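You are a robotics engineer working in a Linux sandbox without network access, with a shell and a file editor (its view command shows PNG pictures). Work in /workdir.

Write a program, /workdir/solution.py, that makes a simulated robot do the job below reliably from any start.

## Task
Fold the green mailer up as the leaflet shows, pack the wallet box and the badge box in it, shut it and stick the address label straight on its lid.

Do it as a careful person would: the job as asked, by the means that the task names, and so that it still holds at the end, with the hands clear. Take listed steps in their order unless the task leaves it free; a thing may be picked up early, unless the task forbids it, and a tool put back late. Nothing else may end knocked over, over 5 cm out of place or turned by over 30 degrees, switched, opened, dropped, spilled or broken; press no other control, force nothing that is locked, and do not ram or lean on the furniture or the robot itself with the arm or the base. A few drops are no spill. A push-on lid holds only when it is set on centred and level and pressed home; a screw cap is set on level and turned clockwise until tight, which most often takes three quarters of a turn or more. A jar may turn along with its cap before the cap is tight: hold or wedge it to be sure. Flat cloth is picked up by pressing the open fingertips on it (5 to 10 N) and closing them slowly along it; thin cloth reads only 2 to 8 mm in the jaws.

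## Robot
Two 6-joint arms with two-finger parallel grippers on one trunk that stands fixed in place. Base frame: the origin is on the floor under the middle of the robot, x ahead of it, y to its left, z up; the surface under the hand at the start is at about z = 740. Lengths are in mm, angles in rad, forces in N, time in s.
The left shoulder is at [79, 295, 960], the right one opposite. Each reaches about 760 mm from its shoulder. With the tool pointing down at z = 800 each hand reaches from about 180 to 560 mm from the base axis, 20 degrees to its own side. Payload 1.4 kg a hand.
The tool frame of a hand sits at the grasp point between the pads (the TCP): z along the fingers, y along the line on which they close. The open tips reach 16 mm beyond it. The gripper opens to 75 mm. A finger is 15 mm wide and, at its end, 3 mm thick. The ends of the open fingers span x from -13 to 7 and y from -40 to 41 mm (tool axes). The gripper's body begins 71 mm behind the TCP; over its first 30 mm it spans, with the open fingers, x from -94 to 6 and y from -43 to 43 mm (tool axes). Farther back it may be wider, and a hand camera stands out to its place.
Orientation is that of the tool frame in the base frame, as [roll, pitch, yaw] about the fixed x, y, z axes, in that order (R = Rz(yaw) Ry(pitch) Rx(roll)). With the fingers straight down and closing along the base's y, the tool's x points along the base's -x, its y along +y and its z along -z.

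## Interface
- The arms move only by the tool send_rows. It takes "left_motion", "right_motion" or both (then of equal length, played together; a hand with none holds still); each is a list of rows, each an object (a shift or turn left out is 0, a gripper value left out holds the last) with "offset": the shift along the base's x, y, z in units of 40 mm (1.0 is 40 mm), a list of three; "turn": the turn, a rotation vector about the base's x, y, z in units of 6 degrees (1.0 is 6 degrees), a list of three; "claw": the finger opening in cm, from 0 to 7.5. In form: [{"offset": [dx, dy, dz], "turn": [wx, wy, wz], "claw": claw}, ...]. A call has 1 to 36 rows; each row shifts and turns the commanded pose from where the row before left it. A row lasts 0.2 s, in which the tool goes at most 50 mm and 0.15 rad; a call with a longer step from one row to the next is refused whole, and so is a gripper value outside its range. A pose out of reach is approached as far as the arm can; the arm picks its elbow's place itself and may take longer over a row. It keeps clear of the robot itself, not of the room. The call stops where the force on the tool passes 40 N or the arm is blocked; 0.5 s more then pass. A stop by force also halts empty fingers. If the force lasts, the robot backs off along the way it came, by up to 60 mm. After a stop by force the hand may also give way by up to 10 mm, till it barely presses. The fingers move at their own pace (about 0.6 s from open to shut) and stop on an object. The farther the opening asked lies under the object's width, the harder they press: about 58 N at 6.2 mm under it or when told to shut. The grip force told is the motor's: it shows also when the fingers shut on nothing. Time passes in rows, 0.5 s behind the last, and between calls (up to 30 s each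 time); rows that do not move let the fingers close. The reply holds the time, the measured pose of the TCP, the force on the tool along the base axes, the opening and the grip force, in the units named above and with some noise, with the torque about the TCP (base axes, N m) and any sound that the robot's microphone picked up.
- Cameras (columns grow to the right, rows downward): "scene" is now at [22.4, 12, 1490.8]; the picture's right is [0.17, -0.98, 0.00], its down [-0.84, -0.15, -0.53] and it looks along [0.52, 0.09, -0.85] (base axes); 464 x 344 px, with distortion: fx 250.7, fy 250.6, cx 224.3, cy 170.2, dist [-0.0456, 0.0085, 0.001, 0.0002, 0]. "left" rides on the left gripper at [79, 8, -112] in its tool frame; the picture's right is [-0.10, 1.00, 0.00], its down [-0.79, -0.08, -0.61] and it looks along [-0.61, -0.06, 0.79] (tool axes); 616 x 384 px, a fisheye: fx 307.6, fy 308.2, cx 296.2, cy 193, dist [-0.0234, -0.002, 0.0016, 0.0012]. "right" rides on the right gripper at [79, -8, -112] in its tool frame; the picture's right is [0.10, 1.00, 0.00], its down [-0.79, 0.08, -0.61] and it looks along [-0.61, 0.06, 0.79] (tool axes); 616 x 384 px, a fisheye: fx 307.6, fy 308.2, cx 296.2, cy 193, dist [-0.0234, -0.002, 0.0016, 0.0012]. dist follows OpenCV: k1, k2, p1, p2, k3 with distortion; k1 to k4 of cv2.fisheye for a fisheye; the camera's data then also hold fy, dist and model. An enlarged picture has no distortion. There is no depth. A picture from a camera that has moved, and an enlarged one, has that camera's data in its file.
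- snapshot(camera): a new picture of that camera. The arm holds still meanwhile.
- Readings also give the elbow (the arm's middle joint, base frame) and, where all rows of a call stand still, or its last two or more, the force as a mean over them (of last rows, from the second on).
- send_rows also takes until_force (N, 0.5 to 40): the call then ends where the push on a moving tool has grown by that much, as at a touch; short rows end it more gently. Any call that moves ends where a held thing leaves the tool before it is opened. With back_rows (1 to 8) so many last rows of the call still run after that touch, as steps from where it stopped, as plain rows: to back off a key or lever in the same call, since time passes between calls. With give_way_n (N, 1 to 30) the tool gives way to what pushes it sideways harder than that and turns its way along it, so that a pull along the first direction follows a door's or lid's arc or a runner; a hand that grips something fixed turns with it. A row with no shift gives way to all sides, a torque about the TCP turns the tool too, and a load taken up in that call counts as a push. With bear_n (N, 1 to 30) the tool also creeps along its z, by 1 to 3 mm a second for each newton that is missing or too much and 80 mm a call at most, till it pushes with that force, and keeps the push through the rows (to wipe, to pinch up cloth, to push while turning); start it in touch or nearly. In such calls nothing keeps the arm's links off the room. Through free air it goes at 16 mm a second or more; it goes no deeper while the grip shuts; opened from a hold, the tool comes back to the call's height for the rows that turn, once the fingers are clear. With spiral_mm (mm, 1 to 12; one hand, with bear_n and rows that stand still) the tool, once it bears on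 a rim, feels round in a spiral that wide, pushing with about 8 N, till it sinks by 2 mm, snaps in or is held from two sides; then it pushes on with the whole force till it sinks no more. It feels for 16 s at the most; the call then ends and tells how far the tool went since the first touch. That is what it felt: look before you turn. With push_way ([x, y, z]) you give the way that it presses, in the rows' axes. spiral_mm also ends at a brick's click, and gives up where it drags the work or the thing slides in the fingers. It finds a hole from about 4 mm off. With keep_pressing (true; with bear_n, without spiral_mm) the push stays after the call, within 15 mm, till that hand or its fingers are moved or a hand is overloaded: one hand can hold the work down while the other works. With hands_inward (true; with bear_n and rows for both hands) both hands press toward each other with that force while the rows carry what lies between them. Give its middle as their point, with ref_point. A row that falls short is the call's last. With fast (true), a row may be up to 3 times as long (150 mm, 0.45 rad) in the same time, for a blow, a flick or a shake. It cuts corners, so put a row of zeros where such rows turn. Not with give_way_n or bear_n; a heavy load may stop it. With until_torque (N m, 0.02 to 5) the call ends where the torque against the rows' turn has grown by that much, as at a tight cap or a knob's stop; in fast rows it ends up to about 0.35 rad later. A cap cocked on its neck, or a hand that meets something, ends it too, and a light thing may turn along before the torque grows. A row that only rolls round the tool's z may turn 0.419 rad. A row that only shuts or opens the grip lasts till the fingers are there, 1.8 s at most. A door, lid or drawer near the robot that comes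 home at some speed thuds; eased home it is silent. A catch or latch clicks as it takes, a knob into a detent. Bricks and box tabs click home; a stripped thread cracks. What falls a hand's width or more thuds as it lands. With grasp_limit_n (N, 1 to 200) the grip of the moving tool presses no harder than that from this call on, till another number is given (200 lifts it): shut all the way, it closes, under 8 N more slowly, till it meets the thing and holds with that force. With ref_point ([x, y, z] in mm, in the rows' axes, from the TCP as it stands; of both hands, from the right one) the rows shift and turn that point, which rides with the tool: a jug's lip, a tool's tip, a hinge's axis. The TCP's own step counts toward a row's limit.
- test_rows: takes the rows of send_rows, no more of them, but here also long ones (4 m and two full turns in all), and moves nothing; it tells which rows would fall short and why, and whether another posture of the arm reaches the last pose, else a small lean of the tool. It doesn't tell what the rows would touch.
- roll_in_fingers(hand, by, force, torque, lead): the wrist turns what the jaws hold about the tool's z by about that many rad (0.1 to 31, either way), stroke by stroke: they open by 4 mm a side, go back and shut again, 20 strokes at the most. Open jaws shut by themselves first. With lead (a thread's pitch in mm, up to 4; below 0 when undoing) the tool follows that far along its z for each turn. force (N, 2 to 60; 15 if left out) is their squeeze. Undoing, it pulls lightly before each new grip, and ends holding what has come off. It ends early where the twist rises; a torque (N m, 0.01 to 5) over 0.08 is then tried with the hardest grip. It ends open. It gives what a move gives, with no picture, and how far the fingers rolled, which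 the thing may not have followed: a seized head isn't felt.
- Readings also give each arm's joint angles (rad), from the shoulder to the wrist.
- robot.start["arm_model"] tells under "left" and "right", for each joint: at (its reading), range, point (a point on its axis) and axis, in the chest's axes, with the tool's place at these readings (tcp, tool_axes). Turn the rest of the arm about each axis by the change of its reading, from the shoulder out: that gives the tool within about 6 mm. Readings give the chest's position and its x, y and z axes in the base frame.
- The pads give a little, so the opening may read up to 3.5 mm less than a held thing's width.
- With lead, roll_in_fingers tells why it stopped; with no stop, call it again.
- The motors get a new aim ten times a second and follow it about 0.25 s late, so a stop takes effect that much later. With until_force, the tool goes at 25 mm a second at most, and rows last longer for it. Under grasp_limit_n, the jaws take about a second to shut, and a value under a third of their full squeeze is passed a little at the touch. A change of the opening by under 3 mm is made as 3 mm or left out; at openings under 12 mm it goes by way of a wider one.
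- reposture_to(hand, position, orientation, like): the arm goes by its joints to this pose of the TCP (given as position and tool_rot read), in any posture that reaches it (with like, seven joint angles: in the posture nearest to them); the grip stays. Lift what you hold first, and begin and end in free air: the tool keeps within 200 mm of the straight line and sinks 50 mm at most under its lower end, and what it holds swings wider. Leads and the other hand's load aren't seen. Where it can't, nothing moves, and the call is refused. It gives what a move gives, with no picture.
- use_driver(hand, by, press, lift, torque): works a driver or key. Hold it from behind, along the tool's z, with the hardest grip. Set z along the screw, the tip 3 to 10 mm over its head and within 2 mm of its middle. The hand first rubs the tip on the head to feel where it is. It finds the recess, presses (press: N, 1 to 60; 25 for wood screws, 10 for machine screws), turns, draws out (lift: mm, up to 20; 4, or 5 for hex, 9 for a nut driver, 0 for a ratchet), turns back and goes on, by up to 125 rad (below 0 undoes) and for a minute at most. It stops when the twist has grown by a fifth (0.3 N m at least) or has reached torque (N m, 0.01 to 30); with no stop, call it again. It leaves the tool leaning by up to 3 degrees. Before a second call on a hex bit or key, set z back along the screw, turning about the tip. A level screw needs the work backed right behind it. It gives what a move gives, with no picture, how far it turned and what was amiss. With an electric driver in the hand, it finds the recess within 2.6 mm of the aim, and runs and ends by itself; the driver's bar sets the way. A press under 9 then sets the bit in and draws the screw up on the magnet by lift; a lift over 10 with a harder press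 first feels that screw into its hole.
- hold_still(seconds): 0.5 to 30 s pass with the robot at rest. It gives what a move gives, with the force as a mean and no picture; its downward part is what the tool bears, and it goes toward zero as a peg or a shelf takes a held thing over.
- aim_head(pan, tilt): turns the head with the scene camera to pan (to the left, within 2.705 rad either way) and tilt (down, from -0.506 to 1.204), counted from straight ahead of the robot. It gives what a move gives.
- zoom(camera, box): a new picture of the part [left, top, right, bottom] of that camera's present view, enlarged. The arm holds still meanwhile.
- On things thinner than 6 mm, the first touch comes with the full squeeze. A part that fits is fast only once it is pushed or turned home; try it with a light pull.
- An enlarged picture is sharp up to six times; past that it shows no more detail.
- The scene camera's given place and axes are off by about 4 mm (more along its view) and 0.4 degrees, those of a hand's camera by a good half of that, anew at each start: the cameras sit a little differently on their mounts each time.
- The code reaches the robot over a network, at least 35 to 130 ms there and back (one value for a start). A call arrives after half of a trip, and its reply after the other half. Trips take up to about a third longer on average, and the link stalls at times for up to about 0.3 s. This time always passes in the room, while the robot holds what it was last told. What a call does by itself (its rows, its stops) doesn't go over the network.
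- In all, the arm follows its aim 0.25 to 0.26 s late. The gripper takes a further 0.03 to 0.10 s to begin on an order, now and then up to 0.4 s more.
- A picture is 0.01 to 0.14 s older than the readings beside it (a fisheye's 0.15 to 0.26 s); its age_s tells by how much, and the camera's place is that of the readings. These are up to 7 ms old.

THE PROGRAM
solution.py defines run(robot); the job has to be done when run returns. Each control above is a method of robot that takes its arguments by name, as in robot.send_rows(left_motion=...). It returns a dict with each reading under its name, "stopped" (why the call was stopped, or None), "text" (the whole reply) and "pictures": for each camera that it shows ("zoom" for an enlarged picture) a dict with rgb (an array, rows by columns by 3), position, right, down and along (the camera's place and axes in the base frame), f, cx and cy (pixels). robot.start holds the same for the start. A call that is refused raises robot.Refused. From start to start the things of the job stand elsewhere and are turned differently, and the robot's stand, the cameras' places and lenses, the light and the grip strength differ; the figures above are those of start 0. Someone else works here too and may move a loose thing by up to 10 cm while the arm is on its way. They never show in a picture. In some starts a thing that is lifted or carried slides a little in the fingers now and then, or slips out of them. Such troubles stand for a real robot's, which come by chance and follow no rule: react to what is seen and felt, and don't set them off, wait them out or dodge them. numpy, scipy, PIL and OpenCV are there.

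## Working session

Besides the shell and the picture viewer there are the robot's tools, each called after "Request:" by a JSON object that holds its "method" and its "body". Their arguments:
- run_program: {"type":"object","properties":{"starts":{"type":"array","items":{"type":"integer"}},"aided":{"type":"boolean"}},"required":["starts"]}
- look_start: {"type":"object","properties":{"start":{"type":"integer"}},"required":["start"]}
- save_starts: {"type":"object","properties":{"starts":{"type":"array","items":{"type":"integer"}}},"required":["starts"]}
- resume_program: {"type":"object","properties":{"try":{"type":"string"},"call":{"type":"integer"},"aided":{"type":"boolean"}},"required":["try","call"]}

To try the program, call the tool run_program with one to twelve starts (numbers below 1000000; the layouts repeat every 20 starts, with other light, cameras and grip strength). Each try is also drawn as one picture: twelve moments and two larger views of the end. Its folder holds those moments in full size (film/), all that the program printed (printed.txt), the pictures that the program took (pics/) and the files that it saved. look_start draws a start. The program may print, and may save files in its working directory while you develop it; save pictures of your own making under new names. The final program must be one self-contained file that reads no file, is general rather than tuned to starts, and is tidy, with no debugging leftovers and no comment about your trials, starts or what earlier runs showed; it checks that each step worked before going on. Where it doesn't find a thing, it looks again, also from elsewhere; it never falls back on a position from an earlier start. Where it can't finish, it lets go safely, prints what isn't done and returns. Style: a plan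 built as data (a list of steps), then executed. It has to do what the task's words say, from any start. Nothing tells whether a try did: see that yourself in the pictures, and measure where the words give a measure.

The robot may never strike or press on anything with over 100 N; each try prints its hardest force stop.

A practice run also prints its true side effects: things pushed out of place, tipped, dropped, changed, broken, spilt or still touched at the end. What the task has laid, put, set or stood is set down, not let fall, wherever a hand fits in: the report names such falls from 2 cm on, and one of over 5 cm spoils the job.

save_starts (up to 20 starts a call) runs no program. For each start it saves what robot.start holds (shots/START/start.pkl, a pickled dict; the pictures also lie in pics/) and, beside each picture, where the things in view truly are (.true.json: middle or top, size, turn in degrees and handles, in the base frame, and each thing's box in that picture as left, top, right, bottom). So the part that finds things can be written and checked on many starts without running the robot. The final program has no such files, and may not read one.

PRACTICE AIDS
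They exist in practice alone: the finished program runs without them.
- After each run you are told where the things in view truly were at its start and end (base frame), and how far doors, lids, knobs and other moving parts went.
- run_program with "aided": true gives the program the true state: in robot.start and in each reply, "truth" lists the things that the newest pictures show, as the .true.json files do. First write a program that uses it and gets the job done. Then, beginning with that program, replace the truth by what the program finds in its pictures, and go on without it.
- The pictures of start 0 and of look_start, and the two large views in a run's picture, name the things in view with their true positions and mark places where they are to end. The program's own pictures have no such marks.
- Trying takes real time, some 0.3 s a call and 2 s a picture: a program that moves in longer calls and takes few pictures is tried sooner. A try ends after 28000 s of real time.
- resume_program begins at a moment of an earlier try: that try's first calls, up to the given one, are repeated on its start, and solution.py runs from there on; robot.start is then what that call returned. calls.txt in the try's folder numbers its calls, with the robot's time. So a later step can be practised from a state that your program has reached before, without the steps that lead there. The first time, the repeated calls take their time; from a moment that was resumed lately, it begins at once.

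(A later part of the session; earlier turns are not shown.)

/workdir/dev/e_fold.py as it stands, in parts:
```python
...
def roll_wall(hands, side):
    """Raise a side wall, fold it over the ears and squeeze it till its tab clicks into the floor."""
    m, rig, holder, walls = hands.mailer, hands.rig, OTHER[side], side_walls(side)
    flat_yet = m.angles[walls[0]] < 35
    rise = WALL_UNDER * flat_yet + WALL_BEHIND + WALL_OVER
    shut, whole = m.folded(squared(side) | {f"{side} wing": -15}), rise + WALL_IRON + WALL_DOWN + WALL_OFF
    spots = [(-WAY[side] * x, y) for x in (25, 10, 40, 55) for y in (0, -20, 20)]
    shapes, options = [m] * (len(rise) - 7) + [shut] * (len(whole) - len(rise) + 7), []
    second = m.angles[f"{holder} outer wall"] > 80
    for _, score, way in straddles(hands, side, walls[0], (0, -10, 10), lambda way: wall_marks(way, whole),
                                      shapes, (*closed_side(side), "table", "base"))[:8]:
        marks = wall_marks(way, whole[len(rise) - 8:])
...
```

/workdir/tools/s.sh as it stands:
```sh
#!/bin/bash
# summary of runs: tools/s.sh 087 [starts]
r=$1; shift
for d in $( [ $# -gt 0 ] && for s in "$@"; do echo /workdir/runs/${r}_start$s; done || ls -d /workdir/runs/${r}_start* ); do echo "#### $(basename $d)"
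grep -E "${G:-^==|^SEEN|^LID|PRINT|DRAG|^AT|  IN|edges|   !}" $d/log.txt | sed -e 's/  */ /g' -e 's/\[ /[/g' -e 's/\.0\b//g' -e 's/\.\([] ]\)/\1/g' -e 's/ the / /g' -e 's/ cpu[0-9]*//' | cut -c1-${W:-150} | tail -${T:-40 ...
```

```bash
cd /workdir && grep -B12 'PRINT CRASH' runs/109_start300/log.txt | cut -c1-200; W=170 tools/s.sh 109 308 312 303 304
```

```text
           ~~~~~~~~~~~~~~~~~~~~~~~~~~~~~~~~^^^^^^^^^^^^
  File "solution.py", line 1265, in room_for
    act(self, *args)
    ~~~^^^^^^^^^^^^^
  File "solution.py", line 1818, in close_side
    roll_wall(hands, side)
    ~~~~~~~~~^^^^^^^^^^^^^
  File "solution.py", line 1829, in roll_wall
    rise = WALL_UNDER * flat_yet + WALL_BEHIND + WALL_OVER
           ~~~~~~~~~~~^~~~~~~~~~
TypeError: can't multiply sequence by non-int of type 'numpy.bool'

PRINT CRASH TypeError("can't multiply sequence by non-int of type 'numpy.bool'")
#### 109_start308
== 0 find things and where hands truly are t0
PRINT Trying to find things and where hands truly are: right hand's camera doesn't see enough of blank.
edges 252 658 leaflet [776 170] -87
== 25 find things and where hands truly are t49
PRINT Trying to find things and where hands truly are: right hand's camera doesn't see enough of blank.
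SEEN RBE=-4? [452 167] -56 [450, 162, 741] -56 fit 5
edges 76 658 leaflet [776 170] -87
== 50 find things and where hands truly are t0
PRINT Trying to find things and where hands truly are: right hand's camera doesn't see enough of blank.
SEEN [453 167] -56 [450, 162, 741] -56 fit 5,4
edges 252 658 leaflet [776 170] -87
== 75 find things and where hands truly are t0
PRINT Trying to find things and where hands truly are: right hand's camera doesn't see enough of blank.
SEEN [453 167] -56 [450, 162, 741] -56 fit 5,4
edges 76 658 leaflet [776 170] -87
PRINT STOPPED 4 tries to find things and where hands truly are have failed
#### 109_start312
== 0 find things and where hands truly are t0
AT address label [622 -311] -74 [-6 -1] -0.5 0
AT wallet box [439 288] 129 [-5 -2] -0.2 0
AT badge box [609 298] 73 [-6 -3] -0.7 0
edges 292 502 leaflet [836 -38] -87
== 34 slide wallet box aside t0
SEEN BW=-3? LFE=-5(-0) LBE=-5? LOW=-4? RBE=-3? ROW=-3(-0) [444 1] -117 [448, 3, 741] -117 fit 7
AT wallet box [437 392] 129 [-5 -2] 0.1 0
AT badge box [609 298] 73 [-6 -3] -0.7 0
== 47 slide badge box aside t0
SEEN [444 1] -117 [448, 3, 741] -117 fit 7
AT wallet box [436 392] 129 [-6 -2] 0.5 0
AT badge box [518 450] 74 [-5 -1] -1.1 0
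== 60 crease front wall t0
SEEN FW=25? [450 -3] -117 [453, 0, 742] -117 fit 6,6
== 83 crease left wing t0
 DRAG to [365 80] -90
SEEN FW=20 [389 67] -97 [392, 69, 742] -97 fit 7
SEEN LW=27? [388 66] -97 [391, 67, 742] -97 fit 7,7
== 117 stand back wall up t0
 DRAG to [380 20] -80
SEEN [382 32] -85 [386, 33, 742] -85 fit 7
 DRAG to [380 20] -80
SEEN [382 22] -82 [386, 23, 742] -82 fit 7
SEEN BW=84? L=-2? F=-1? LBE=0 LW=-2(3) RW=-5? [381 22] -81 [383, 23, 742] -81 fit 9,9
== 150 stand front wall up t0
 DRAG to [420 15] -100
SEEN [412 22] -91 [414, 24, 741] -91 fit 9
 DRAG to [420 15] -100
SEEN [418 17] -97 [421, 19, 742] -97 fit 9
 DRAG to [420 15] -100
SEEN RBE=6? [421 14] -99 [424, 17, 742] -99 fit 9
SEEN FW=66? [432 15] -103 [433, 18, 742] -103 fit 16,16
== 203 stand front wall up t0
SEEN FW=79? LFE=-4 RFE=94(-12) [439 12] -100 [441, 14, 742] -100 fit 15,15
== 216 fold left front ear in t0
SEEN FW=75? LFE=78 RFE=96(-12) [438 12] -100 [441, 14, 741] -100 fit 14,14
== 226 fold left back ear in t0
 DRAG to [395 10] -90
SEEN RFE=99(-12) RBE=9? [408 9] -94 [411, 12, 742] -94 fit 14
SEEN BW=68? LBE=78? RFE=99(-12) [407 9] -94 [410, 12, 741] -94 fit 14,14
== 247 fold right back ear in t0
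SEEN RFE=100(-12) RBE=80? [407 9] -94 [410, 12, 741] -94 fit 15,15
== 257 crease left inner wall t0
SEEN LIW=13 RFE=100(-12) RIW=7(1) [406 8] -94 [409, 10, 742] -94 fit 15,14
== 295 tip back wall upright t0
SEEN BW=81? LWT=0 RFE=100(-12) RIW=3 [409 8] -93 [411, 10, 741] -93 fit 17,17
== 303 tip front wall upright t0
SEEN RFE=101(-12) [408 7] -93 [411, 10, 741] -93 fit 17,17
== 310 tip front wall upright t0
SEEN RFE=101(-12) [408 7] -93 [411, 10, 741] -93 fit 17,17
== 317 close left side t0
PRINT CRASH TypeError("can't multiply sequence by non-int of type 'numpy.bool'")
    roll_wall(hands, side)
  File "solution.py", line 1829, in roll_wall
    rise = WALL_UNDER * flat_yet + WALL_BEHIND + WALL_OVER
TypeError: can't multiply sequence by non-int of type 'numpy.bool'

PRINT CRASH TypeError("can't multiply sequence by non-int of type 'numpy.bool'")
#### 109_start303
== 0 find things and where hands truly are t0
AT address label [504 -267] -122 [-8 2] -0.1 0
AT wallet box [339 338] 73 [-7 2] -0 0
AT badge box [502 352] 58 [-9 0] -0.2 0
edges 188 602 leaflet [664 74] -90
== 38 slide wallet box aside t0
SEEN [283 157] -114 [290, 157, 741] -114 fit 3
AT wallet box [345 384] 74 [-8 -0] -0.1 3
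AT badge box [502 352] 58 [-9 0] -0.2 0
== 58 slide badge box aside t0
SEEN [283 157] -114 [290, 157, 741] -114 fit 3
AT wallet box [345 384] 74 [-8 -0] -0.1 3
AT badge box [497 391] 58 [-8 1] -0.2 0
== 74 crease front wall t0
 DRAG to [350 20] -50
SEEN [307 46] -84 [313, 46, 742] -84 fit 112,3
 DRAG to [350 20] -50
SEEN [338 14] -61 [345, 14, 741] -61 fit 3
SEEN FW=28? [336 15] -60 [343, 14, 742] -60 fit 3,2
== 124 crease left wing t0
SEEN LW=24 [338 14] -59 [345, 14, 742] -59 fit 3,3
== 147 stand back wall up t0
 DRAG to [320 -60] -75
SEEN [329 -44] -69 [336, -45, 742] -69 fit 3
SEEN BW=78? LBE=0? LW=-5 [329 -44] -69 [336, -45, 742] -69 fit 3,3
== 173 stand front wall up t0
 DRAG to [420 15] -100
SEEN BW=74? RBE=0? [406 12] -94 [414, 11, 741] -94 fit 4
 DRAG to [420 15] -100
SEEN [419 16] -98 [427, 15, 742] -98 fit 5
 ! 205 ['stopped in row 8 (right hand): force on tool passed its limit at 46 N (the readings are from after stop); commanded pose is now measured one']
PRINT Trying to stand front wall up: a move was stopped in row 8 (right hand): force on tool passed its limit at 46 N (the readings are from after stop); commanded pose i
SEEN [420 16] -98 [427, 15, 742] -98 fit 5
== 212 stand front wall up t0
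 ! 217 ['stopped in row 7 (right hand): force on tool passed its limit at 47 N (the readings are from after stop); commanded pose is now measured one']
PRINT Trying to stand front wall up: a move was stopped in row 7 (right hand): force on tool passed its limit at 47 N (the readings are from after stop); commanded pose i
SEEN [420 15] -98 [427, 14, 742] -98 fit 5
== 224 stand front wall up t0
SEEN FW=77? LFE=-4 [425 15] -99 [431, 14, 742] -99 fit 5,5
== 235 fold left front ear in t0
SEEN FW=73? LFE=78 [425 15] -99 [431, 14, 741] -99 fit 5,5
== 245 fold left back ear in t0
 DRAG to [350 30] -75
SEEN [361 27] -82 [367, 27, 742] -83 fit 5
SEEN BW=66? LBE=79 [361 27] -82 [367, 27, 741] -83 fit 7,7
== 269 fold right front ear in t0
SEEN RFE=77 [361 27] -82 [367, 27, 741] -83 fit 8,10
== 279 fold right back ear in t0
 DRAG to [365 70] -105
SEEN [369 63] -98 [375, 62, 742] -98 fit 8
SEEN RBE=78? [369 63] -98 [375, 62, 741] -98 fit 8,8
== 303 crease left inner wall t0
SEEN LIW=11 [370 56] -97 [377, 55, 741] -98 fit 7,7
== 322 crease left inner wall t0
SEEN LIW=19(24) [369 53] -98 [375, 52, 741] -98 fit 7,7
== 340 tip back wall upright t0
 DRAG to [410 10] -90
SEEN F=4? [406 16] -92 [412, 15, 741] -92 fit 8
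 DRAG to [410 10] -90
SEEN [410 11] -91 [416, 11, 742] -91 fit 7
SEEN BW=76? [410 11] -90 [416, 11, 741] -91 fit 10,10
== 374 tip front wall upright t0
SEEN FW=78? [410 11] -90 [416, 11, 742] -91 fit 10,10
== 381 close left side t0
PRINT CRASH TypeError("can't multiply sequence by non-int of type 'numpy.bool'")
    roll_wall(hands, side)
  File "solution.py", line 1829, in roll_wall
    rise = WALL_UNDER * flat_yet + WALL_BEHIND + WALL_OVER
TypeError: can't multiply sequence by non-int of type 'numpy.bool'

PRINT CRASH TypeError("can't multiply sequence by non-int of type 'numpy.bool'")
#### 109_start304
== 0 find things and where hands truly are t0
AT address label [362 -330] -119 [-6 0] -0.5 0
AT wallet box [228 290] 3 [-4 -0] 0.5 4
AT badge box [342 282] 174 [-3 -1] -0.7 0
edges 192 558 leaflet [668 -34] -81
== 42 slide wallet box aside t0
SEEN LBE=-3(0) [279 63] -70 [284, 62, 742] -70 fit 2
AT wallet box [323 404] 3 [-4 -2] -0.2 0
AT badge box [347 282] 170 [-4 -0] -0.1 0
== 62 slide badge box aside t0
SEEN [279 63] -70 [284, 62, 742] -70 fit 1
AT wallet box [323 404] 3 [-4 -2] -0.2 0
AT badge box [485 392] 170 [-4 -2] -0 0
== 78 crease front wall t0
 DRAG to [305 40] -80
SEEN [300 45] -77 [305, 45, 742] -76 fit 3
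 DRAG to [320 -40] -60
SEEN [318 -25] -64 [323, -26, 742] -64 fit 3
SEEN FW=21? LFE=3? [319 -25] -64 [324, -25, 742] -64 fit 3,3
== 129 crease left wing t0
SEEN LW=26 [320 -26] -64 [325, -26, 742] -64 fit 3,3
== 148 stand back wall up t0
SEEN BW=70? LBE=0 LW=-4 [318 -27] -63 [322, -27, 742] -63 fit 2,2
== 159 stand back wall up t0
 ! 161 ["left hand out of reach, approached as far as arm can: row 8 (row 8: arm would meet robot's body; short by 7 mm and 0.035 rad)"]
 ! 162 ["left hand out of reach, approached as far as arm can: row 1 (row 1: arm would meet robot's body; short by 7 mm and 0.017 rad)"]
 ! 163 ["left hand out of reach, approached as far as arm can: row 1 (row 1: arm would meet robot's body; short by 8 mm and 0.035 rad)"]
PRINT Trying to stand back wall up: a move went out of reach, approached as far as arm can: row 1 (row 1: arm would meet robot's body; short by 8 mm and 0.035 rad.
SEEN [318 -27] -63 [323, -27, 741] -63 fit 2
== 167 stand back wall up t0
 ! 169 ["left hand out of reach, approached as far as arm can: row 7 (row 7: arm would meet robot's body; short by 4 mm and 0.017 rad)"]
 ! 170 ["left hand out of reach, approached as far as arm can: row 1 (row 1: arm would meet robot's body; short by 7 mm and 0.035 rad)"]
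 ! 171 ["left hand out of reach, approached as far as arm can: row 1 (row 1: arm would meet robot's body; short by 8 mm and 0.035 rad)"]
PRINT Trying to stand back wall up: a move went out of reach, approached as far as arm can: row 1 (row 1: arm would meet robot's body; short by 8 mm and 0.035 rad.
SEEN [319 -29] -63 [323, -29, 742] -63 fit 2
== 175 stand front wall up t0
 DRAG to [420 15] -100
SEEN BW=65? [409 16] -91 [414, 16, 742] -91 fit 6
 DRAG to [420 15] -100
SEEN L=-5? [418 17] -98 [423, 17, 742] -98 fit 10
SEEN FW=77? LW=0? RBE=5? [426 15] -100 [430, 16, 742] -100 fit 12,12
== 212 stand front wall up t0
SEEN FW=82? F=6? LW=6? RFE=-5(-11) [429 14] -99 [433, 15, 742] -99 fit 14,15
== 222 fold left front ear in t0
SEEN FW=78? F=10? LFE=82 [429 14] -99 [433, 15, 741] -99 fit 12,12
== 232 fold left back ear in t0
 DRAG to [395 50] -70
SEEN LW=8(-3) [411 46] -77 [415, 46, 742] -77 fit 5
SEEN BW=60? LBE=78 [411 47] -77 [415, 46, 741] -77 fit 4,4
== 256 fold right front ear in t0
SEEN FW=74? RFE=78? [411 47] -77 [415, 46, 741] -77 fit 4,4
== 266 fold right back ear in t0
 DRAG to [395 70] -105
SEEN [404 70] -98 [408, 70, 742] -98 fit 3
SEEN BW=57? RBE=78? [404 70] -98 [408, 70, 741] -98 fit 3,3
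== 291 crease left inner wall t0
SEEN BW=60? LIW=15 [411 64] -96 [415, 64, 741] -96 fit 4,4
== 309 tip back wall upright t0
 DRAG to [410 10] -90
SEEN L=-5? F=12? [413 24] -91 [417, 24, 742] -91 fit 7
SEEN BW=69? [411 24] -91 [416, 24, 741] -91 fit 5,5
== 329 tip back wall upright t0
SEEN [411 24] -91 [415, 25, 741] -91 fit 4,5
== 335 tip front wall upright t0
SEEN FW=83? [411 24] -91 [415, 25, 742] -91 fit 5,5
== 343 close left side t0
PRINT CRASH TypeError("can't multiply sequence by non-int of type 'numpy.bool'")
    roll_wall(hands, side)
  File "solution.py", line 1829, in roll_wall
    rise = WALL_UNDER * flat_yet + WALL_BEHIND + WALL_OVER
TypeError: can't multiply sequence by non-int of type 'numpy.bool'

PRINT CRASH TypeError("can't multiply sequence by non-int of type 'numpy.bool'")
```

```bash
cd /workdir && sed -i 's/    flat_yet = m.angles\[walls\[0\]\] < 35/    flat_yet = bool(m.angles[walls[0]] < 35)/' dev/e_fold.py && grep -n "\* (\(.*\)[<>].*)\|\] \* (" dev/[a-h]_*.py | grep -v np\\. | head -20; cat dev/d_look.py dev/c_sight.py
```

```text
dev/a_core.py:291:            xy = q[..., :2] * (t * (1 + d[0] * t**2 + d[1] * t**4 + d[2] * t**6 + d[3] * t**8) / r)[..., None]
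dev/a_core.py:299:                               y * k + d[2] * (r2 + 2 * y * y) + 2 * d[3] * x * y], -1)
dev/a_core_v1.py:255:            xy = q[..., :2] * (t * (1 + d[0] * t**2 + d[1] * t**4 + d[2] * t**6 + d[3] * t**8) / r)[..., None]
dev/a_core_v1.py:263:                               y * k + d[2] * (r2 + 2 * y * y) + 2 * d[3] * x * y], -1)
dev/c_sight.py:16:    return [(list(PANELS).index(name), corners + corners[-1:] * (8 - len(corners)), green) for corners, green in faces]
dev/d_hands.py:36:        return mailer.solids() + [block("base", mailer.place @ pose((0, 12, 0)), (85, 52, self.floor))] * (self.floor > CARD) + things
dev/d_hands.py:63:            narrows = (scores[:, [0, -1]].min(1) - scores.min(1)) * (scores.min(1) < 1.3)
dev/e_fold.py:159:    outside = pose(-38 * unit(rots[..., 2] * (1, 1, 0))) @ astride
dev/e_fold.py:343:    shapes, options = [m] * (len(rise) - 7) + [shut] * (len(whole) - len(rise) + 7), []
dev/f_pack.py:22:    grasps = hand_on(rots, (0, 0, 5) + 6 * rots[:, :, 2] * (1, 1, 0))
dev/f_pack.py:27:                            [75, 75] + [width + 4] * (len(route) - 1), touched=(name, "front wall", "back wall", "lid"))


# ---------------------------------------------------------------- looking

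def without_arms(hands, view):
    """A view with the arms marked as hiding what lies behind them, and with the trunk before the table left out."""
    if hands.near is not None:
        for x, y in product((0, 60, 120), range(-600, 600, 60)):
            tile = block("tile", flat(hands.near - 32 - x, y, 0), (60, 60, 0)).corners()
            if carry(inv(view.pose), tile)[:, 2].min() > 10:
                hide(view, tile)
    for arm in hands.arms.values():
        points = balls(arm, arm.tool(), arm.width)
        hide(view, np.vstack([points, points[-7:-2] + 45 * UP]), np.r_[RADII, RADII[-7:-2]] * 1.15 + 4)
    return view


def lookout(hands, side, target, heading, steep, distance, width=0.0):
    """A pose in which a hand's camera looks at a target along about a heading and downward by so many degrees."""
    arm, tools = hands.arms[side], []
    toward = unit((arm.shoulder - target) * (1, 1, 0))
    for shift, extra in ((0, 0), (40, 0), (0, 10), (80, 0), (40, 15), (120, 0), (80, 25)):
        rot = turn(UP, heading) @ turn((0, 1, 0), steep + extra + 24 - 90) @ pointing()
        sight = turn(UP, heading) @ turn((0, 1, 0), steep + extra) @ (distance, 0, 0)
        tool = holding(rot, arm.mount[:3, 3], target + shift * toward - sight)
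        tools.append(raised(tool, max(0, TABLE + 60 - carry(tool, TIP)[2])))
    scores = ease(arm, np.array(tools), width, [], other=hands.filled(OTHER[side]))
    for solid in hands.solids():
        scores = np.minimum(scores, (solid.distance(balls(arm, np.array(tools), width)) - RADII).min(1) / 40)
    return tools[(scores > 0.7).argmax()] if scores.max() > 0.7 else None


def bearing(arm, point):
    return np.degrees(np.arctan2(*(point - arm.shoulder)[1::-1]))


def views(hands):
    """Pictures of the table: from the head, turned this way and that, and then from each hand."""
    for pan in (0, 0.3, -0.3):
        hands.rig.aim_head(pan)
        yield without_arms(hands, hands.rig.look("scene"))
    for side, arm in hands.arms.items():
        target = np.array([430, 230 * arm.sign, TABLE])
        tool = lookout(hands, side, target, bearing(arm, target), 70, 380)
        if tool is not None:
            hands.travel(side, tool)
            yield without_arms(hands, hands.rig.look(side))
            hands.draw_back(side)


def search(hands, name, finder):
    """What a finder makes of the first picture in which it finds something."""
    for view in views(hands):
        found = finder(view)
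        if found is not None:
            hands.draw_back()
            hands.rig.aim_head(0)
            return found
    raise Trouble(f"the {name} isn't to be seen")


def on_table(hands, right=-650):
    """Marks the cells of the table, up to some y on the right, that are within reach."""
    return (np.abs(XS - hands.near - 260) < 280) * ((YS < hands.left + 20) & (YS > right))[:, None]


def close_look(hands, view, solid, tint, margin=12):
    """The pose of a thing of some tint from an enlarged picture, or None if it isn't about where the solid is."""
    close = without_arms(hands, hands.rig.zoom(view, solid.corners(), margin))
    corners = carry(inv(solid.frame), solid.corners())
    place, share = match(close, Tints(close).votes(tint), corners, solid.frame)
    return place if share > 0.4 else None


def find_label(hands):
    def finder(view):
        place, score = spot_label(view, on_table(hands))
        return close_look(hands, view, block("label", place, LABEL), "white") if score > 0.3 else None

    hands.label = search(hands, "label", finder)
    hands.things["feeder"] = block("feeder", hands.label @ pose((0, 40, -FEEDER[2])), np.add(FEEDER, (14, 14, 0)))
    hands.things["label"] = block("label", hands.label, np.add(LABEL, (10, 10, 4)), low=-6)


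def find_box(hands, name):
    def finder(view):
        if "feeder" in hands.things:
            hide(view, block("feeder", hands.things["feeder"].frame, np.add(FEEDER, 16)).corners())
        place, score = spot_box(view, name, on_table(hands, -450))
        return close_look(hands, view, block(name, place, GOODS[name]), COLOURS[name]) if score > 0.3 else None

    hands.things[name] = block(name, search(hands, name, finder), GOODS[name])


def find_boxes(hands):
    for name in GOODS:
        find_box(hands, name)


def come_over(hands, name, tool, claw):
    """Bring the left hand over a box and see that this still lies where it did."""
    hands.travel("left", tool, claw)
    view, box = without_arms(hands, hands.rig.look("left")), hands.things[name]
    place, share = match(view, Tints(view).votes(COLOURS[name]), carry(inv(box.frame), box.corners()), box.frame)
    if share < 0.15 or np.linalg.norm(carry(place @ inv(box.frame), box.corners()) - box.corners(), axis=1).max() > 14:
        raise Trouble(f"the {name} isn't where it was")
    return place @ inv(box.frame)


def find_blank(hands):
    """Find the flat blank, the edges of the table and the leaflet."""
    def finder(view):
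        place = spot_blank(view)
        if place is not None:
            hands.near, hands.left = table_edges(view)
            leaflet = spot_leaflet(view, place)[0]
            hands.things["leaflet"] = block("leaflet", leaflet, (430, 120, 290))
        return place

    hands.mailer = Mailer(search(hands, "green mailer", finder))


def fixed_creases(hands, shape):
    """The creases that needn't be looked at: the latched ones, and those that a lowered lid hides."""
    return hands.latched | ({"flap", "left wing", "right wing"} if shape.angles["lid"] > 35 else set())


def look(hands, before=None, unsure=()):
    """See where the mailer lies and how it is folded: as expected, as before, or otherwise at the creases named."""
    expected = hands.mailer
    shapes = [expected]
    if before is not None and before.angles != expected.angles:
        shapes.append(before.folded({name: expected.angles[name] for name in hands.latched}))
    corners = np.vstack([solid.corners() for shape in shapes + [expected.folded({name: angle}) for name in unsure for angle in (0, 45, 90)]
                         for solid in shape.solids()])

    def finder(view, margin=35, shifts=tuple(product((-60, 0, 60), (-60, 0, 60), (-0.3, 0, 0.3)))):
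        close = hands.rig.zoom(view, corners, margin)
        misfit, mailer = min((Fit(close, shape, unsure, fixed_creases(hands, shape)).best(shifts) for shape in shapes),
                             key=lambda fit: fit[0])
        return mailer if misfit < (0.06 if mailer.angles["lid"] > 35 and len(shifts) > 1 else 0.03) else None

    hands.mailer = finder(hands.rig.scene, 8, [(0, 0, 0)]) or search(hands, "green mailer", finder)


def look_at_lid(hands):
    """From above a lid that is ajar looks shut, so look at it from the side."""
    m, fits = hands.mailer, []
    shapes = [m.folded({"lid": lid, "flap": flap}) for lid, flap in ((48, min(m.angles["flap"], 75)), (80, 95))]
    corners = np.vstack([solid.corners() for lid in (30, 90) for solid in m.folded({"lid": lid}).solids()])
    for swing, side in product((10, 30, 50), SIDES):
        heading = yaw_of(m.place) + 90 + (90 - swing) * WAY[side]
        tool = lookout(hands, side, m.at("base", 0, 0, WALL + 25), heading, 18, 250)
        if tool is not None:
            hands.travel(side, tool)
            close = hands.rig.zoom(hands.rig.look(side), corners)
            fits += [Fit(close, shape, ("lid",), set(PANELS) - {"lid"}).best([(0, 0, 0)]) for shape in shapes]
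            hands.draw_back(side)
            misfit, seen = min(fits, key=lambda fit: fit[0])
            if misfit < 0.02 + 0.005 * len(fits):
                lid = min(seen.angles["lid"], 90)
                hands.mailer = m.folded({"lid": lid, "flap": shapes[int(lid > 61)].angles["flap"]})
                return
    raise Trouble("the lid can't be made out")


def look_for_box(hands, name):
    """See whether a box lies in the mailer, or else where it does lie."""
    m, size = hands.mailer, GOODS[name]
    if m.angles["left outer wall"] > 80:
        mouth = block("mouth", m.place, (146, 98, WALL), WALL).corners()
        close = hands.rig.zoom(hands.rig.scene, mouth, 25)
        hide(close, mouth)
        if (getattr(Tints(close), COLOURS[name]) * close.hidden).sum() / close.hidden.sum() > 0.3 * size[0] * size[1] / (146 * 98):
            hands.floor += size[2]
            del hands.things[name]
            return
    find_box(hands, name)


def look_for_label(hands):
    """See whether the label lies on the lid, or else where it does lie."""
    if hands.pinch is None:
        place = close_look(hands, hands.rig.scene, block("label", hands.mailer.place @ ON_LID, LABEL), "white", 25)
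        if place is None:
            find_label(hands)
        else:
            hands.label = place


# Each sighting: how far the camera is swung round the blank, how steeply it looks down, and from how far.
TOUR = ((0, 62, 270), (-70, 55, 230), (-35, 85, 240), (35, 45, 230), (80, 70, 230), (30, 88, 210), (0, 45, 200))


def calibrate(hands):
    """Look at the flat blank from many sides, to learn where the hands and the cameras truly are."""
    rig = hands.rig
    scene = rig.look("scene")
    close = rig.zoom(scene, carry(hands.mailer.place, rim(OUTLINE)[0]))
    from_head = sight_blank(close, hands.mailer.place, 2)
    if from_head is None:
        raise Trouble("the outline of the blank can't be made out")
    calibration = Calibration(rig, level(close.pose @ inv(from_head[0])))
    for side, arm in rig.arms.items():
        middle, count = carry(calibration.blank, (0, 40, 0)), 0
        for swing, steep, distance in TOUR:
            tool = lookout(hands, side, middle, bearing(arm, middle) + swing * arm.sign, steep, distance)
            if tool is not None:
                hands.travel(side, tool)
                count += calibration.add(side, rig.look(side))
        hands.draw_back(side)
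        if count < 3:
            raise Trouble(f"the {side} hand's camera doesn't see enough of the blank")
    hands.mailer = Mailer(calibration.blank)
    rig.head_error = inv(scene.told) @ calibration.blank @ from_head[0] @ inv(close.pose) @ scene.pose
    rig.look("scene")


# ---------------------------------------------------------------- seeing how the mailer is folded

HINGES = list(PANELS)[1:]


def panel_faces(name):
    """The faces of a panel, anticlockwise from outside, and whether each is green: cut edges are brown."""
    outline = PANELS[name][1]
    creases = [(at[:2], out[:2]) for other, (parent, _, at, out) in PANELS.items() if parent and name in (other, parent)]
    faces = [([(*p, CARD) for p in outline], 1), ([(*p, 0) for p in outline[::-1]], 1)]
    for a, b in zip(outline, np.roll(outline, -1, 0)):
        creased = any(abs((a - at) @ out) + abs((b - at) @ out) < 3 for at, out in creases)
        faces.append(([(*a, 0), (*b, 0), (*b, CARD), (*a, CARD)], int(creased)))
    return [(list(PANELS).index(name), corners + corners[-1:] * (8 - len(corners)), green) for corners, green in faces]


OWNERS, CORNERS, GREEN = map(np.array, zip(*[face for name in PANELS for face in panel_faces(name)]))


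def ramp(value, low, high):
    return np.clip((value - low) / (high - low), 0, 1).astype(np.float32)


class Tints:
    """For each pixel, how surely it shows green card, something yellow, dark or white, or the wooden table."""

    def __init__(self, view):
        image, self.known = cv2.GaussianBlur(view.rgb.astype(np.float32), (0, 0), 0.5), view.hidden == 0
        total = image.sum(-1) + 15
        lead = (image[..., 1] - image[..., ::2].max(-1)) / total
        full = np.median(lead[lead > 0.04]) if (lead > 0.04).any() else 0.12
        self.green = ramp(lead / max(full, 0.08), 0.1, 0.7)
        warm = (lead < 0.01) & (image[..., 0] - image[..., 2] > 0.045 * total) & (total > 200)
        ratio = (image + 5) / ((np.median(image[warm], 0) if warm.any() else np.array([180, 160, 125])) + 5)
        cool, light = np.log(ratio[..., 2] / ratio[..., 0]), ratio.mean(-1)
        self.yellow = ramp(-cool, 0.35, 0.65) * ramp(light, 0.25, 0.4)
        self.dark = ramp(light, 0.8, 0.45) * ramp(cool - np.minimum(light - 0.4, 0), 0.05, 0.2) * (1 - self.green)
        self.white = ramp(light, 0.7, 0.95) * ramp(cool, 0.12, 0.24) * (1 - self.green)
        self.wood = np.clip(1 - self.green - self.yellow - self.dark - self.white, 0, 1) * ramp(light, 0.25, 0.4)

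    def votes(self, tint):
        """For each pixel: 1 for the tint, -1 for card or table, 0 for what is hidden or may be print."""
        return (getattr(self, tint) - self.wood - self.green * (tint != "green")) * self.known


def closed(mask, size):
    return cv2.morphologyEx(mask, cv2.MORPH_CLOSE, cv2.getStructuringElement(cv2.MORPH_ELLIPSE, (size, size)))


def opened(mask, size):
    return 1 - closed(1 - mask, size)


def draw(view, mailer):
    """Where an enlarged picture would show the mailer's green."""
    frames = inv(view.pose) @ np.array([mailer.frames[name] for name in PANELS])
    corners = carry(frames[OWNERS], CORNERS)
    normals = np.cross(corners[:, 1] - corners[:, 0], corners[:, 2] - corners[:, 1])
    offsets = (normals * corners[:, 0]).sum(1)
    at = corners[..., :2] / corners[..., 2:] * view.focal + view.centre
    size = view.rgb.shape[1::-1]
    low, high = np.clip(at.min(1), 0, size).astype(int), np.clip(at.max(1) + 2, 0, size).astype(int)
    u, v = [((np.arange(n) - c) / f).astype(np.float32) for n, c, f in zip(size, view.centre, view.focal)]
    nearness, green = np.zeros((2, *size[::-1]), np.float32)
    for i in np.flatnonzero((offsets < 0) & (high > low).all(1)):
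        (left, top), (right, bottom) = low[i], high[i]
        inside = np.zeros((bottom - top, right - left), np.uint8)
        cv2.fillConvexPoly(inside, np.round((at[i] - low[i]) * 16).astype(np.int32), 1, shift=4)
        a, b, c = (normals[i] / offsets[i]).tolist()
        near = np.minimum(a * u[left:right] + (b * v[top:bottom, None] + c), 1 / corners[i, :, 2].min(), dtype=np.float32)
        shown = (inside > 0) & (near > nearness[top:bottom, left:right])
        np.copyto(nearness[top:bottom, left:right], near, where=shown)
        np.copyto(green[top:bottom, left:right], GREEN[i], where=shown)
    return green


class Fit:
    """Matches the mailer's model to an enlarged picture. A state is x, y, yaw and the angle of each crease."""

    STEPS = np.r_[0.6, 0.6, 0.25, [0.5 if name in ("back wall", "lid") else 1.0 for name in HINGES]]

    def __init__(self, view, expected, unsure, latched):
        tints = Tints(view)
        others = closed(opened(np.clip(2 * (tints.yellow + tints.dark + tints.white), 0, 1), 5), 15)
        self.view, self.seen, self.bare = view, tints.green, 1 - cv2.dilate(others, np.ones((3, 3)))
        self.expected = np.r_[expected.place[:2, 3], yaw_of(expected.place), [expected.angles[name] for name in HINGES]]
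        self.spread = np.r_[200, 200, 60, [50 if name in unsure else 4 for name in HINGES]]
        self.loose = [3 + i for i, name in enumerate(HINGES) if name not in latched]
        # The outside of the lid is printed, so only its outline counts once it shows.
        self.grain = 15 if expected.angles["lid"] > 45 else 1
        self.seen = closed(self.seen, self.grain)

    def drawn(self, state):
        green = draw(self.view, self.mailer(state))
        return closed(green, self.grain) if self.grain > 1 else green

    @staticmethod
    def mailer(state):
        return Mailer(flat(*state[:3]), dict(zip(HINGES, state[3:])))

    def misfit(self, state, blur):
        wrong = cv2.GaussianBlur((self.drawn(state) - self.seen) * self.bare, (0, 0), blur)
        every = max(1, int(blur))
        return wrong[::every, ::every].ravel() * every * 0.45

    def cost(self, state):
        wrong = self.misfit(state, 1.0)
        return wrong @ wrong + 8 * np.log1p(((state - self.expected) / self.spread) ** 2 / 8).sum()

    def refine(self, state, free, blurs):
        state = state.copy()
        for blur in blurs:
            probes = np.diag(self.STEPS * blur)[free]
            jac = np.array([(self.misfit(state + d, blur) - self.misfit(state - d, blur)) / (2 * d.sum()) for d in probes])
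            for _ in range(3):
                off = ((state - self.expected) / self.spread)[free]
                pull = 1 / (1 + off**2 / 8) / self.spread[free] ** 2
                change = np.linalg.solve(jac @ jac.T + np.diag(pull + 0.1 / probes.sum(1) ** 2),
                                         -jac @ self.misfit(state, blur) - pull * off * self.spread[free])
                state[free] += change
                state[3:] = state[3:].clip(-5, 145)
        return state

    def sweep(self, state, index):
        """The best state that differs from this one in a single crease."""
        angles = np.r_[state[index], np.arange(0, 125, 3.0)]
        return min((np.r_[state[:index], angle, state[index + 1:]] for angle in angles), key=self.cost)

    def best(self, shifts):
        """How badly the best state fits, and its mailer; shifts (x, y and rad) tell where to begin."""
        place, unsure = [0, 1, 2], [i for i in self.loose if self.spread[i] > 10]
        guesses = [self.expected + np.r_[x, y, np.degrees(yaw), np.zeros(len(HINGES))] for x, y, yaw in shifts]
        state = min((self.refine(guess, place, (12, 6, 3)) for guess in guesses), key=self.cost)
        for swept in (unsure, unsure, self.loose):
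            for index in swept:
                state = self.sweep(state, index)
            state = min(state, self.refine(state, place + self.loose, (3, 1.5)), key=self.cost)
        drawn = self.drawn(state)
        wrong = cv2.GaussianBlur((drawn - self.seen) * self.bare, (0, 0), 1.5) * cv2.dilate(drawn, np.ones((13, 13)))
        return (wrong**2).sum() / ((drawn * self.bare).sum() + 1), self.mailer(state)
```

```bash
cd /workdir && G='^==|^SEEN|PRINT Try|   !' W=120 tools/s.sh 109 300 301 302 305 307 309 310 319 | grep -v Traceback | awk '/^####/{print;next} /^==/{s=$0; sub(/ t[0-9]+$/,"",s); printf "\n%s:", s; next} /SEEN/{sub(/^SEEN/,""); f=$0; sub(/.*fit/,"",f); sub(/ ?\[.*/,""); printf "%s /%s;", $0, f; next} /PRINT|!/{printf " %s", substr($0,1,90)}' | sed -e 's/== //' -e 's/ in:/:/' -e 's/fold //' | cut -c1-220
```

```text
#### 109_start300

0 find things and where hands truly are:
38 slide wallet box aside: RBE=-3? / 4;
56 crease front wall:  ! 63 ['stopped in row 9 (left hand): force on tool passed its limit at 40 N (the readings PRINT Trying to crease front wall: a move was stopped in row 9 (left hand): force on tool  / 3;
68 crease front wall: FW=28? / 3,3;
88 crease left wing: LW=26 / 3,3;
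110 stand back wall up: / 4; / 2; / 2; BW=79? LBE=3? LW=2 / 3,3;
160 stand front wall up: / 3; FW=72? / 3,3;
185 stand front wall up: FW=82? LFE=-2 RFE=-5(-9) / 5,5;
198 left front ear: FW=77? LFE=79 / 4,4;
208 left back ear: / 4; / 5; BW=68? LBE=78 RBE=0? / 5,5;
242 right front ear: LWT=6(0) RFE=78? / 4,4;
253 right back ear: / 4; RBE=73? / 4,4;
274 crease left inner wall: LIW=10 / 3,3;
292 crease left inner wall: LIW=21(27) / 4,4;
310 tip back wall upright: / 4; BW=78? / 4,4;
330 tip front wall upright: FW=83? / 4,4;
336 close left side: PRINT CRASH TypeError("can't multiply sequence by non-int of type 'numpy.bool'")#### 109_start301

0 find things and where hands truly are:
38 slide wallet box aside: LBE=-3(0) RBE=-3? / 4;
51 slide badge box aside: PRINT Trying to slide badge box aside: badge box isn't where it was. RFE=9? / 4;
60 crease front wall: / 4; FW=28? RFE=3? / 3,3;
94 crease left wing:  ! 119 ['stopped in row 17 (left hand): held thing left tool; commanded pose is now measur LW=45 / 3,3;
137 stand back wall up: / 3,3;
148 stand back wall up: BW=78? LBE=0 LW=-1 / 4,4;
159 stand front wall up: BW=74? / 4; / 5; FW=77? LFE=3 / 5,5;
193 stand front wall up: FW=82? LFE=-1 RFE=-5? / 4,4;
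204 left front ear: FW=77? LFE=80 / 5,5;
214 left back ear: / 7; / 7; BW=65? LBE=79 / 5,5;
251 right front ear: RFE=76? / 5,5;
261 right back ear: F=-5? / 6; F=3? RBE=78? / 6,6;
285 crease left inner wall: BW=67? LIW=12(15) / 6,6;
304 tip back wall upright: / 7; / 6; BW=76? / 4,4;
337 tip front wall upright: FW=82? RFE=72? / 5,5;
343 crease left inner wall: LIW=20(26) / 5,4;
361 close left side: PRINT CRASH TypeError("can't multiply sequence by non-int of type 'numpy.bool'")#### 109_start302

0 find things and where hands truly are:
36 slide wallet box aside: / 2;
52 slide badge box aside: / 1;
68 crease front wall: / 3; / 4; / 4; FW=26 / 3,3;
132 crease left wing: LW=46 / 3,3;
168 stand back wall up: BW=70 LBE=0 LW=0(5) RBE=0? RW=-5? / 4,4;
179 stand back wall up: BW=76 LW=-5 / 5,4;
191 stand front wall up: BW=72? / 7; FW=71? / 7,7;
216 stand front wall up: FW=81? LFE=-5 / 8,8;
227 left front ear: FW=75? / 5; FW=82? LFE=11 / 6,6;
251 left front ear: FW=75? LFE=80 / 5,5;
261 left back ear: F=0? / 5; BW=65? F=3? LBE=78 / 5,5;
285 right front ear: RFE=81? / 5,5;
295 right back ear: / 7; F=0? / 11; BW=62? RBE=79 / 12,12;
334 crease left inner wall: LIW=26 / 12,13;
364 tip back wall upright: RW=-4(0) / 5; BW=75? / 4,4;
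384 tip front wall upright: FW=83? / 4,4;
391 close left side: PRINT CRASH TypeError("can't multiply sequence by non-int of type 'numpy.bool'")#### 109_start305

0 find things and where hands truly are:
38 slide wallet box aside: LBE=-4(0) / 4;
51 slide badge box aside: / 4;
64 crease front wall: FW=27? / 3,4;
92 crease left wing: PRINT Trying to crease left wing: fingertip doesn't find edge of card. / 4;
101 crease left wing: LW=48 / 3,3;
138 stand back wall up: / 3; / 3,3;
163 stand back wall up: / 3,3;
174 stand back wall up: BW=83? LW=-3 / 4,4;
185 stand front wall up: BW=79? / 6; / 7; FW=71? / 8,15;
218 stand front wall up: FW=82? LFE=-5(-9) / 10,10;
229 left front ear: FW=78? LFE=79 / 9,9;
239 left back ear: / 6; BW=69? LBE=79 / 6,6;
262 right front ear: RFE=77? / 6,6;
273 right back ear: / 10; / 9; / 10; / 9; F=-5? RBE=79? / 12,12;
327 crease left inner wall: LIW=16 / 14,14;
347 tip back wall upright: BW=81? F=-0? LW=1 RW=0 / 5,5;
353 tip front wall upright: FW=82? / 5,5;
359 close left side: PRINT CRASH TypeError("can't multiply sequence by non-int of type 'numpy.bool'")#### 109_start307

0 find things and where hands truly are:
36 slide wallet box aside: LBE=-3(0) / 4;
55 slide badge box aside: / 4;
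68 crease front wall: / 4; FW=29? / 3,3;
104 crease left wing: LW=27 / 3,3;
125 stand back wall up: BW=81? LW=-2(1) / 4,4;
136 stand front wall up: BW=76? / 6; FW=72? F=-3? / 7,11;
161 stand front wall up: FW=81? F=0? LFE=-5(-9) / 8,7;
172 left front ear: FW=77? LFE=74 / 6,5;
182 left back ear: / 5; LBE=76? / 5,6;
203 right front ear: RFE=76 / 5,6;
213 right back ear: / 6; / 3; RBE=80 / 3,3;
248 crease left inner wall: LIW=18 / 3,3;
269 tip back wall upright: / 5; BW=79? / 4,4;
291 tip front wall upright: FW=83? / 4,4;
298 close left side: PRINT CRASH TypeError("can't multiply sequence by non-int of type 'numpy.bool'")#### 109_start309

0 find things and where hands truly are:
42 slide wallet box aside: LOW=-3(0) RBE=-4(0) / 4;
59 slide badge box aside: / 4;
75 crease front wall: / 5; / 5; FW=27? / 4,4;
123 crease left wing: LW=46 / 4,4;
162 stand back wall up: / 4,4;
173 stand back wall up: BW=84? L=-0? F=-1? LW=-4(1) RW=-4? / 6,6;
184 stand front wall up: / 8;  ! 201 ["left hand out of reach, approached as far as arm can: row 24 (row 24: arm would m  ! 203 ["left hand out of reach, approached as far as arm can: row 1 (row 1: arm would mee  ! 204 [
214 stand front wall up: / 11; FW=70? LFE=2 RBE=3? / 12,13;
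239 stand front wall up: FW=76? RFE=-5 / 14,14;
252 left front ear: FW=70? LFE=77 / 13,13;
262 left back ear: / 11; BW=73? LBE=78? / 13,12;
286 right front ear: / 5; RFE=79? / 4,4;
310 right back ear: / 7; BW=67? RBE=80? / 6,6;
335 crease left inner wall: LIW=18 / 6,6;
354 tip back wall upright: / 5; BW=83? / 6,6;
375 tip front wall upright: FW=77? / 6,6;
381 close left side: PRINT CRASH TypeError("can't multiply sequence by non-int of type 'numpy.bool'")#### 109_start310

0 find things and where hands truly are:
38 slide wallet box aside: / 4;
51 slide badge box aside: / 3;
69 crease front wall:  ! 92 ['stopped in row 5 (left hand): force on tool passed its limit at 40 N (the readings PRINT Trying to crease front wall: a move was stopped in row 5 (left hand): force on tool  FW=29 / 2;
97 crease left wing: LW=26 / 2,2;
118 stand back wall up: / 3; BW=80? LW=0 / 3,3;
143 stand front wall up: FW=70? LBE=-0 LOW=-3(-0) RFE=-3? / 3,3;
154 stand front wall up: FW=77? / 3,3;
165 left front ear: FW=69? LFE=76 / 3,2;
175 left back ear: BW=71? LBE=76 / 4,4;
185 right front ear: RFE=78? / 4,4;
195 right back ear: / 3; / 3; BW=65? RBE=77? / 4,4;
230 crease left inner wall: LIW=9(13) / 4,4;
252 crease left inner wall: LIW=18(26) / 4,4;
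272 tip back wall upright: BW=79? / 4,4;
279 tip front wall upright: FW=78? LWT=10(-0) / 5,4;
286 close left side: PRINT CRASH TypeError("can't multiply sequence by non-int of type 'numpy.bool'")#### 109_start319

0 find things and where hands truly are:
42 slide wallet box aside: / 2;
59 slide badge box aside: / 2;
72 crease front wall: / 5; FW=27 / 3,3;
106 crease left wing: LW=28 / 3,3;
127 stand back wall up: / 3; BW=79 LW=-3 / 3,3;
150 stand front wall up: BW=75? / 7; FW=77? / 7,7;
175 stand front wall up: / 5; FW=83? RFE=-5? / 5,5;
197 left front ear: FW=78? LFE=81 / 5,5;
207 left back ear: / 6; BW=68? LBE=78 / 5,5;
229 right front ear: FW=74? RFE=78? / 5,5;
239 right back ear: / 7; RBE=78? / 7,7;
263 crease left inner wall: LIW=13 / 8,7;
289 tip back wall upright: / 7; BW=78? / 5,5;
308 tip front wall upright: FW=83? / 6,6;
314 close left side: PRINT CRASH TypeError("can't multiply sequence by non-int of type 'numpy.bool'")
```

```bash
cd /workdir && ls runs/109_start312 | head -80 | tr '\n' ' '; cat dev/dbg.py; cat tools/ck.py; cat tools/mont.py
```

```text
034.pkl 034over.png 034over.view 043SEEN.png 043SEEN.view 047.pkl 047over.png 047over.view 056SEEN.png 056SEEN.view 060.pkl 083.pkl 083SEEN.png 083SEEN.view 096SEEN.png 096SEEN.view 117.pkl 117SEEN.png 117SEEN.view 128SEEN.png 128SEEN.view 139SEEN.png 139SEEN.view 150.pkl 150SEEN.png 150SEEN.view 164SEEN.png 164SEEN.view 178SEEN.png 178SEEN.view 192SEEN.png 192SEEN.view 203.pkl 203SEEN.png 203SEEN.view 216.pkl 216SEEN.png 216SEEN.view 226.pkl 226SEEN.png 226SEEN.view 237SEEN.png 237SEEN.view 247.pkl 247SEEN.png 247SEEN.view 257.pkl 257SEEN.png 257SEEN.view 295.pkl 295SEEN.png 295SEEN.view 303.pkl 303SEEN.png 303SEEN.view 310.pkl 310SEEN.png 310SEEN.view 317.pkl 317SEEN.png 317SEEN.view 317x.pkl calls.txt film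 film.png log.txt pics printed.txt scene.png scene.view solution.py 

# ---------------------------------------------------------------- development only
import sys, pickle, time, traceback
np.set_printoptions(precision=1, suppress=True, linewidth=200)
LOG = open('log.txt', 'w', buffering=1)
def log(*a):
    LOG.write(' '.join(map(str, a)) + '\n')
class Spy:
    def __init__(s, robot, calls=0):
        s._r = robot; s.start = robot.start; s.Refused = robot.Refused; s.calls = calls; s.truth = {}; s.last = {}
        s.eat(robot.start)
    def eat(s, r):
        for t in r.get('truth') or []: s.truth[t['name'].replace('green mailer ', '')] = dict(t, call=s.calls)
        s.last = r
    def __getattr__(s, name):
        f = getattr(s._r, name)
        def g(**kw):
            r = f(**kw); s.calls += 1; s.eat(r)
            extra = [l for l in r['text'].split('\n') if any(w in l for w in ('sound', 'heard', 'click', 'reach', 'stopped', 'thud', 'left the'))]
            if extra: log('   !', s.calls, extra)
            return r
        return g
    def angles(s):
        short = lambda n: ''.join(w[0] for w in n.split()).upper() if n != 'left outer wall' or True else n
        out = ' '.join(f"{short(n)}={t['now']:.1f}" for n, t in sorted(s.truth.items()) if 'now' in t and t['call'] == s.calls and abs(t['now']) > 0.3)
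        m = s.truth.get('green mailer')
        return out + (f" M={m['centre']} {m['yaw']} t{m['tilt']}" if m else '')
def state(rig, side, tag='', frame=None):
    a = rig.arms[side]; F = np.eye(4) if frame is None else inv(frame); R = F[:3, :3]
    log(f'[{rig.robot.calls}]', tag, side[0], 'tip', carry(F, a.tip()), 'miss', R @ a.miss(), 'push', R @ a.push(), f'w{a.width:.0f}', rig.robot.angles())
import types
_m = types.ModuleType('sol'); sys.modules['sol'] = _m
def _register():
    for k, v in list(globals().items()):
        if isinstance(v, type) and v.__module__ in (__name__, 'sol', 'builtins') and k not in ('Spy',) and not k.startswith('_'):
            try: v.__module__ = 'sol'; setattr(_m, k, v)
            except TypeError: pass
def save(name, **things):
    _register()
    rig = things['rig']; robot = rig.robot; rig.robot = None
    pickle.dump(dict(things, calls=robot.calls), open(name + '.pkl', 'wb')); rig.robot = robot
def restore(robot, path):
    _register()
    d = pickle.load(open('/workdir/runs/' + path + '.pkl', 'rb'))
    d['rig'].robot = Spy(robot, d['calls'])
    return d
def keep(view, name):
    cv2.imwrite(name + '.png', view.rgb[:, :, ::-1])
    pickle.dump({k: v for k, v in view.__dict__.items()}, open(name + '.view', 'wb'))
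# offline look at a checkpoint: python3 tools/ck.py RUN_startK/NNN 'code'
import sys
_a=sys.argv[1:]; sys.argv=[0,'']
exec(open('/workdir/tools/dry2.py').read())
class _R:
    start=st; calls=0; Refused=Exception
def load(path):
    global rig
    import __main__
    d=restore(_R(),path); rig=d['rig']; return d['hands']
h=load(_a[0]); exec(_a[1])
import sys
from PIL import Image, ImageDraw
def mont(files,out,cols=3,scale=1.0):
    import os; files=[f for f in files if os.path.exists(f)]
    if not files: return Image.new('RGB',(8,8)).save(out)
    ims=[Image.open(f).convert('RGB') for f in files]
    ims=[im.resize((int(im.width*scale),int(im.height*scale)),Image.LANCZOS) for im in ims]
    w=max(i.width for i in ims);h=max(i.height for i in ims)
    rows=(len(ims)+cols-1)//cols
    W=Image.new('RGB',(w*min(cols,len(ims)),h*rows))
    for i,im in enumerate(ims):
        d=ImageDraw.Draw(im); d.text((3,3),'/'.join(files[i].split('/')[-1:]),fill=(255,0,255))
        W.paste(im,((i%cols)*w,(i//cols)*h))
    W.save(out)
if __name__=='__main__':
    mont(sys.argv[4:],sys.argv[1],int(sys.argv[2]),float(sys.argv[3]))
```

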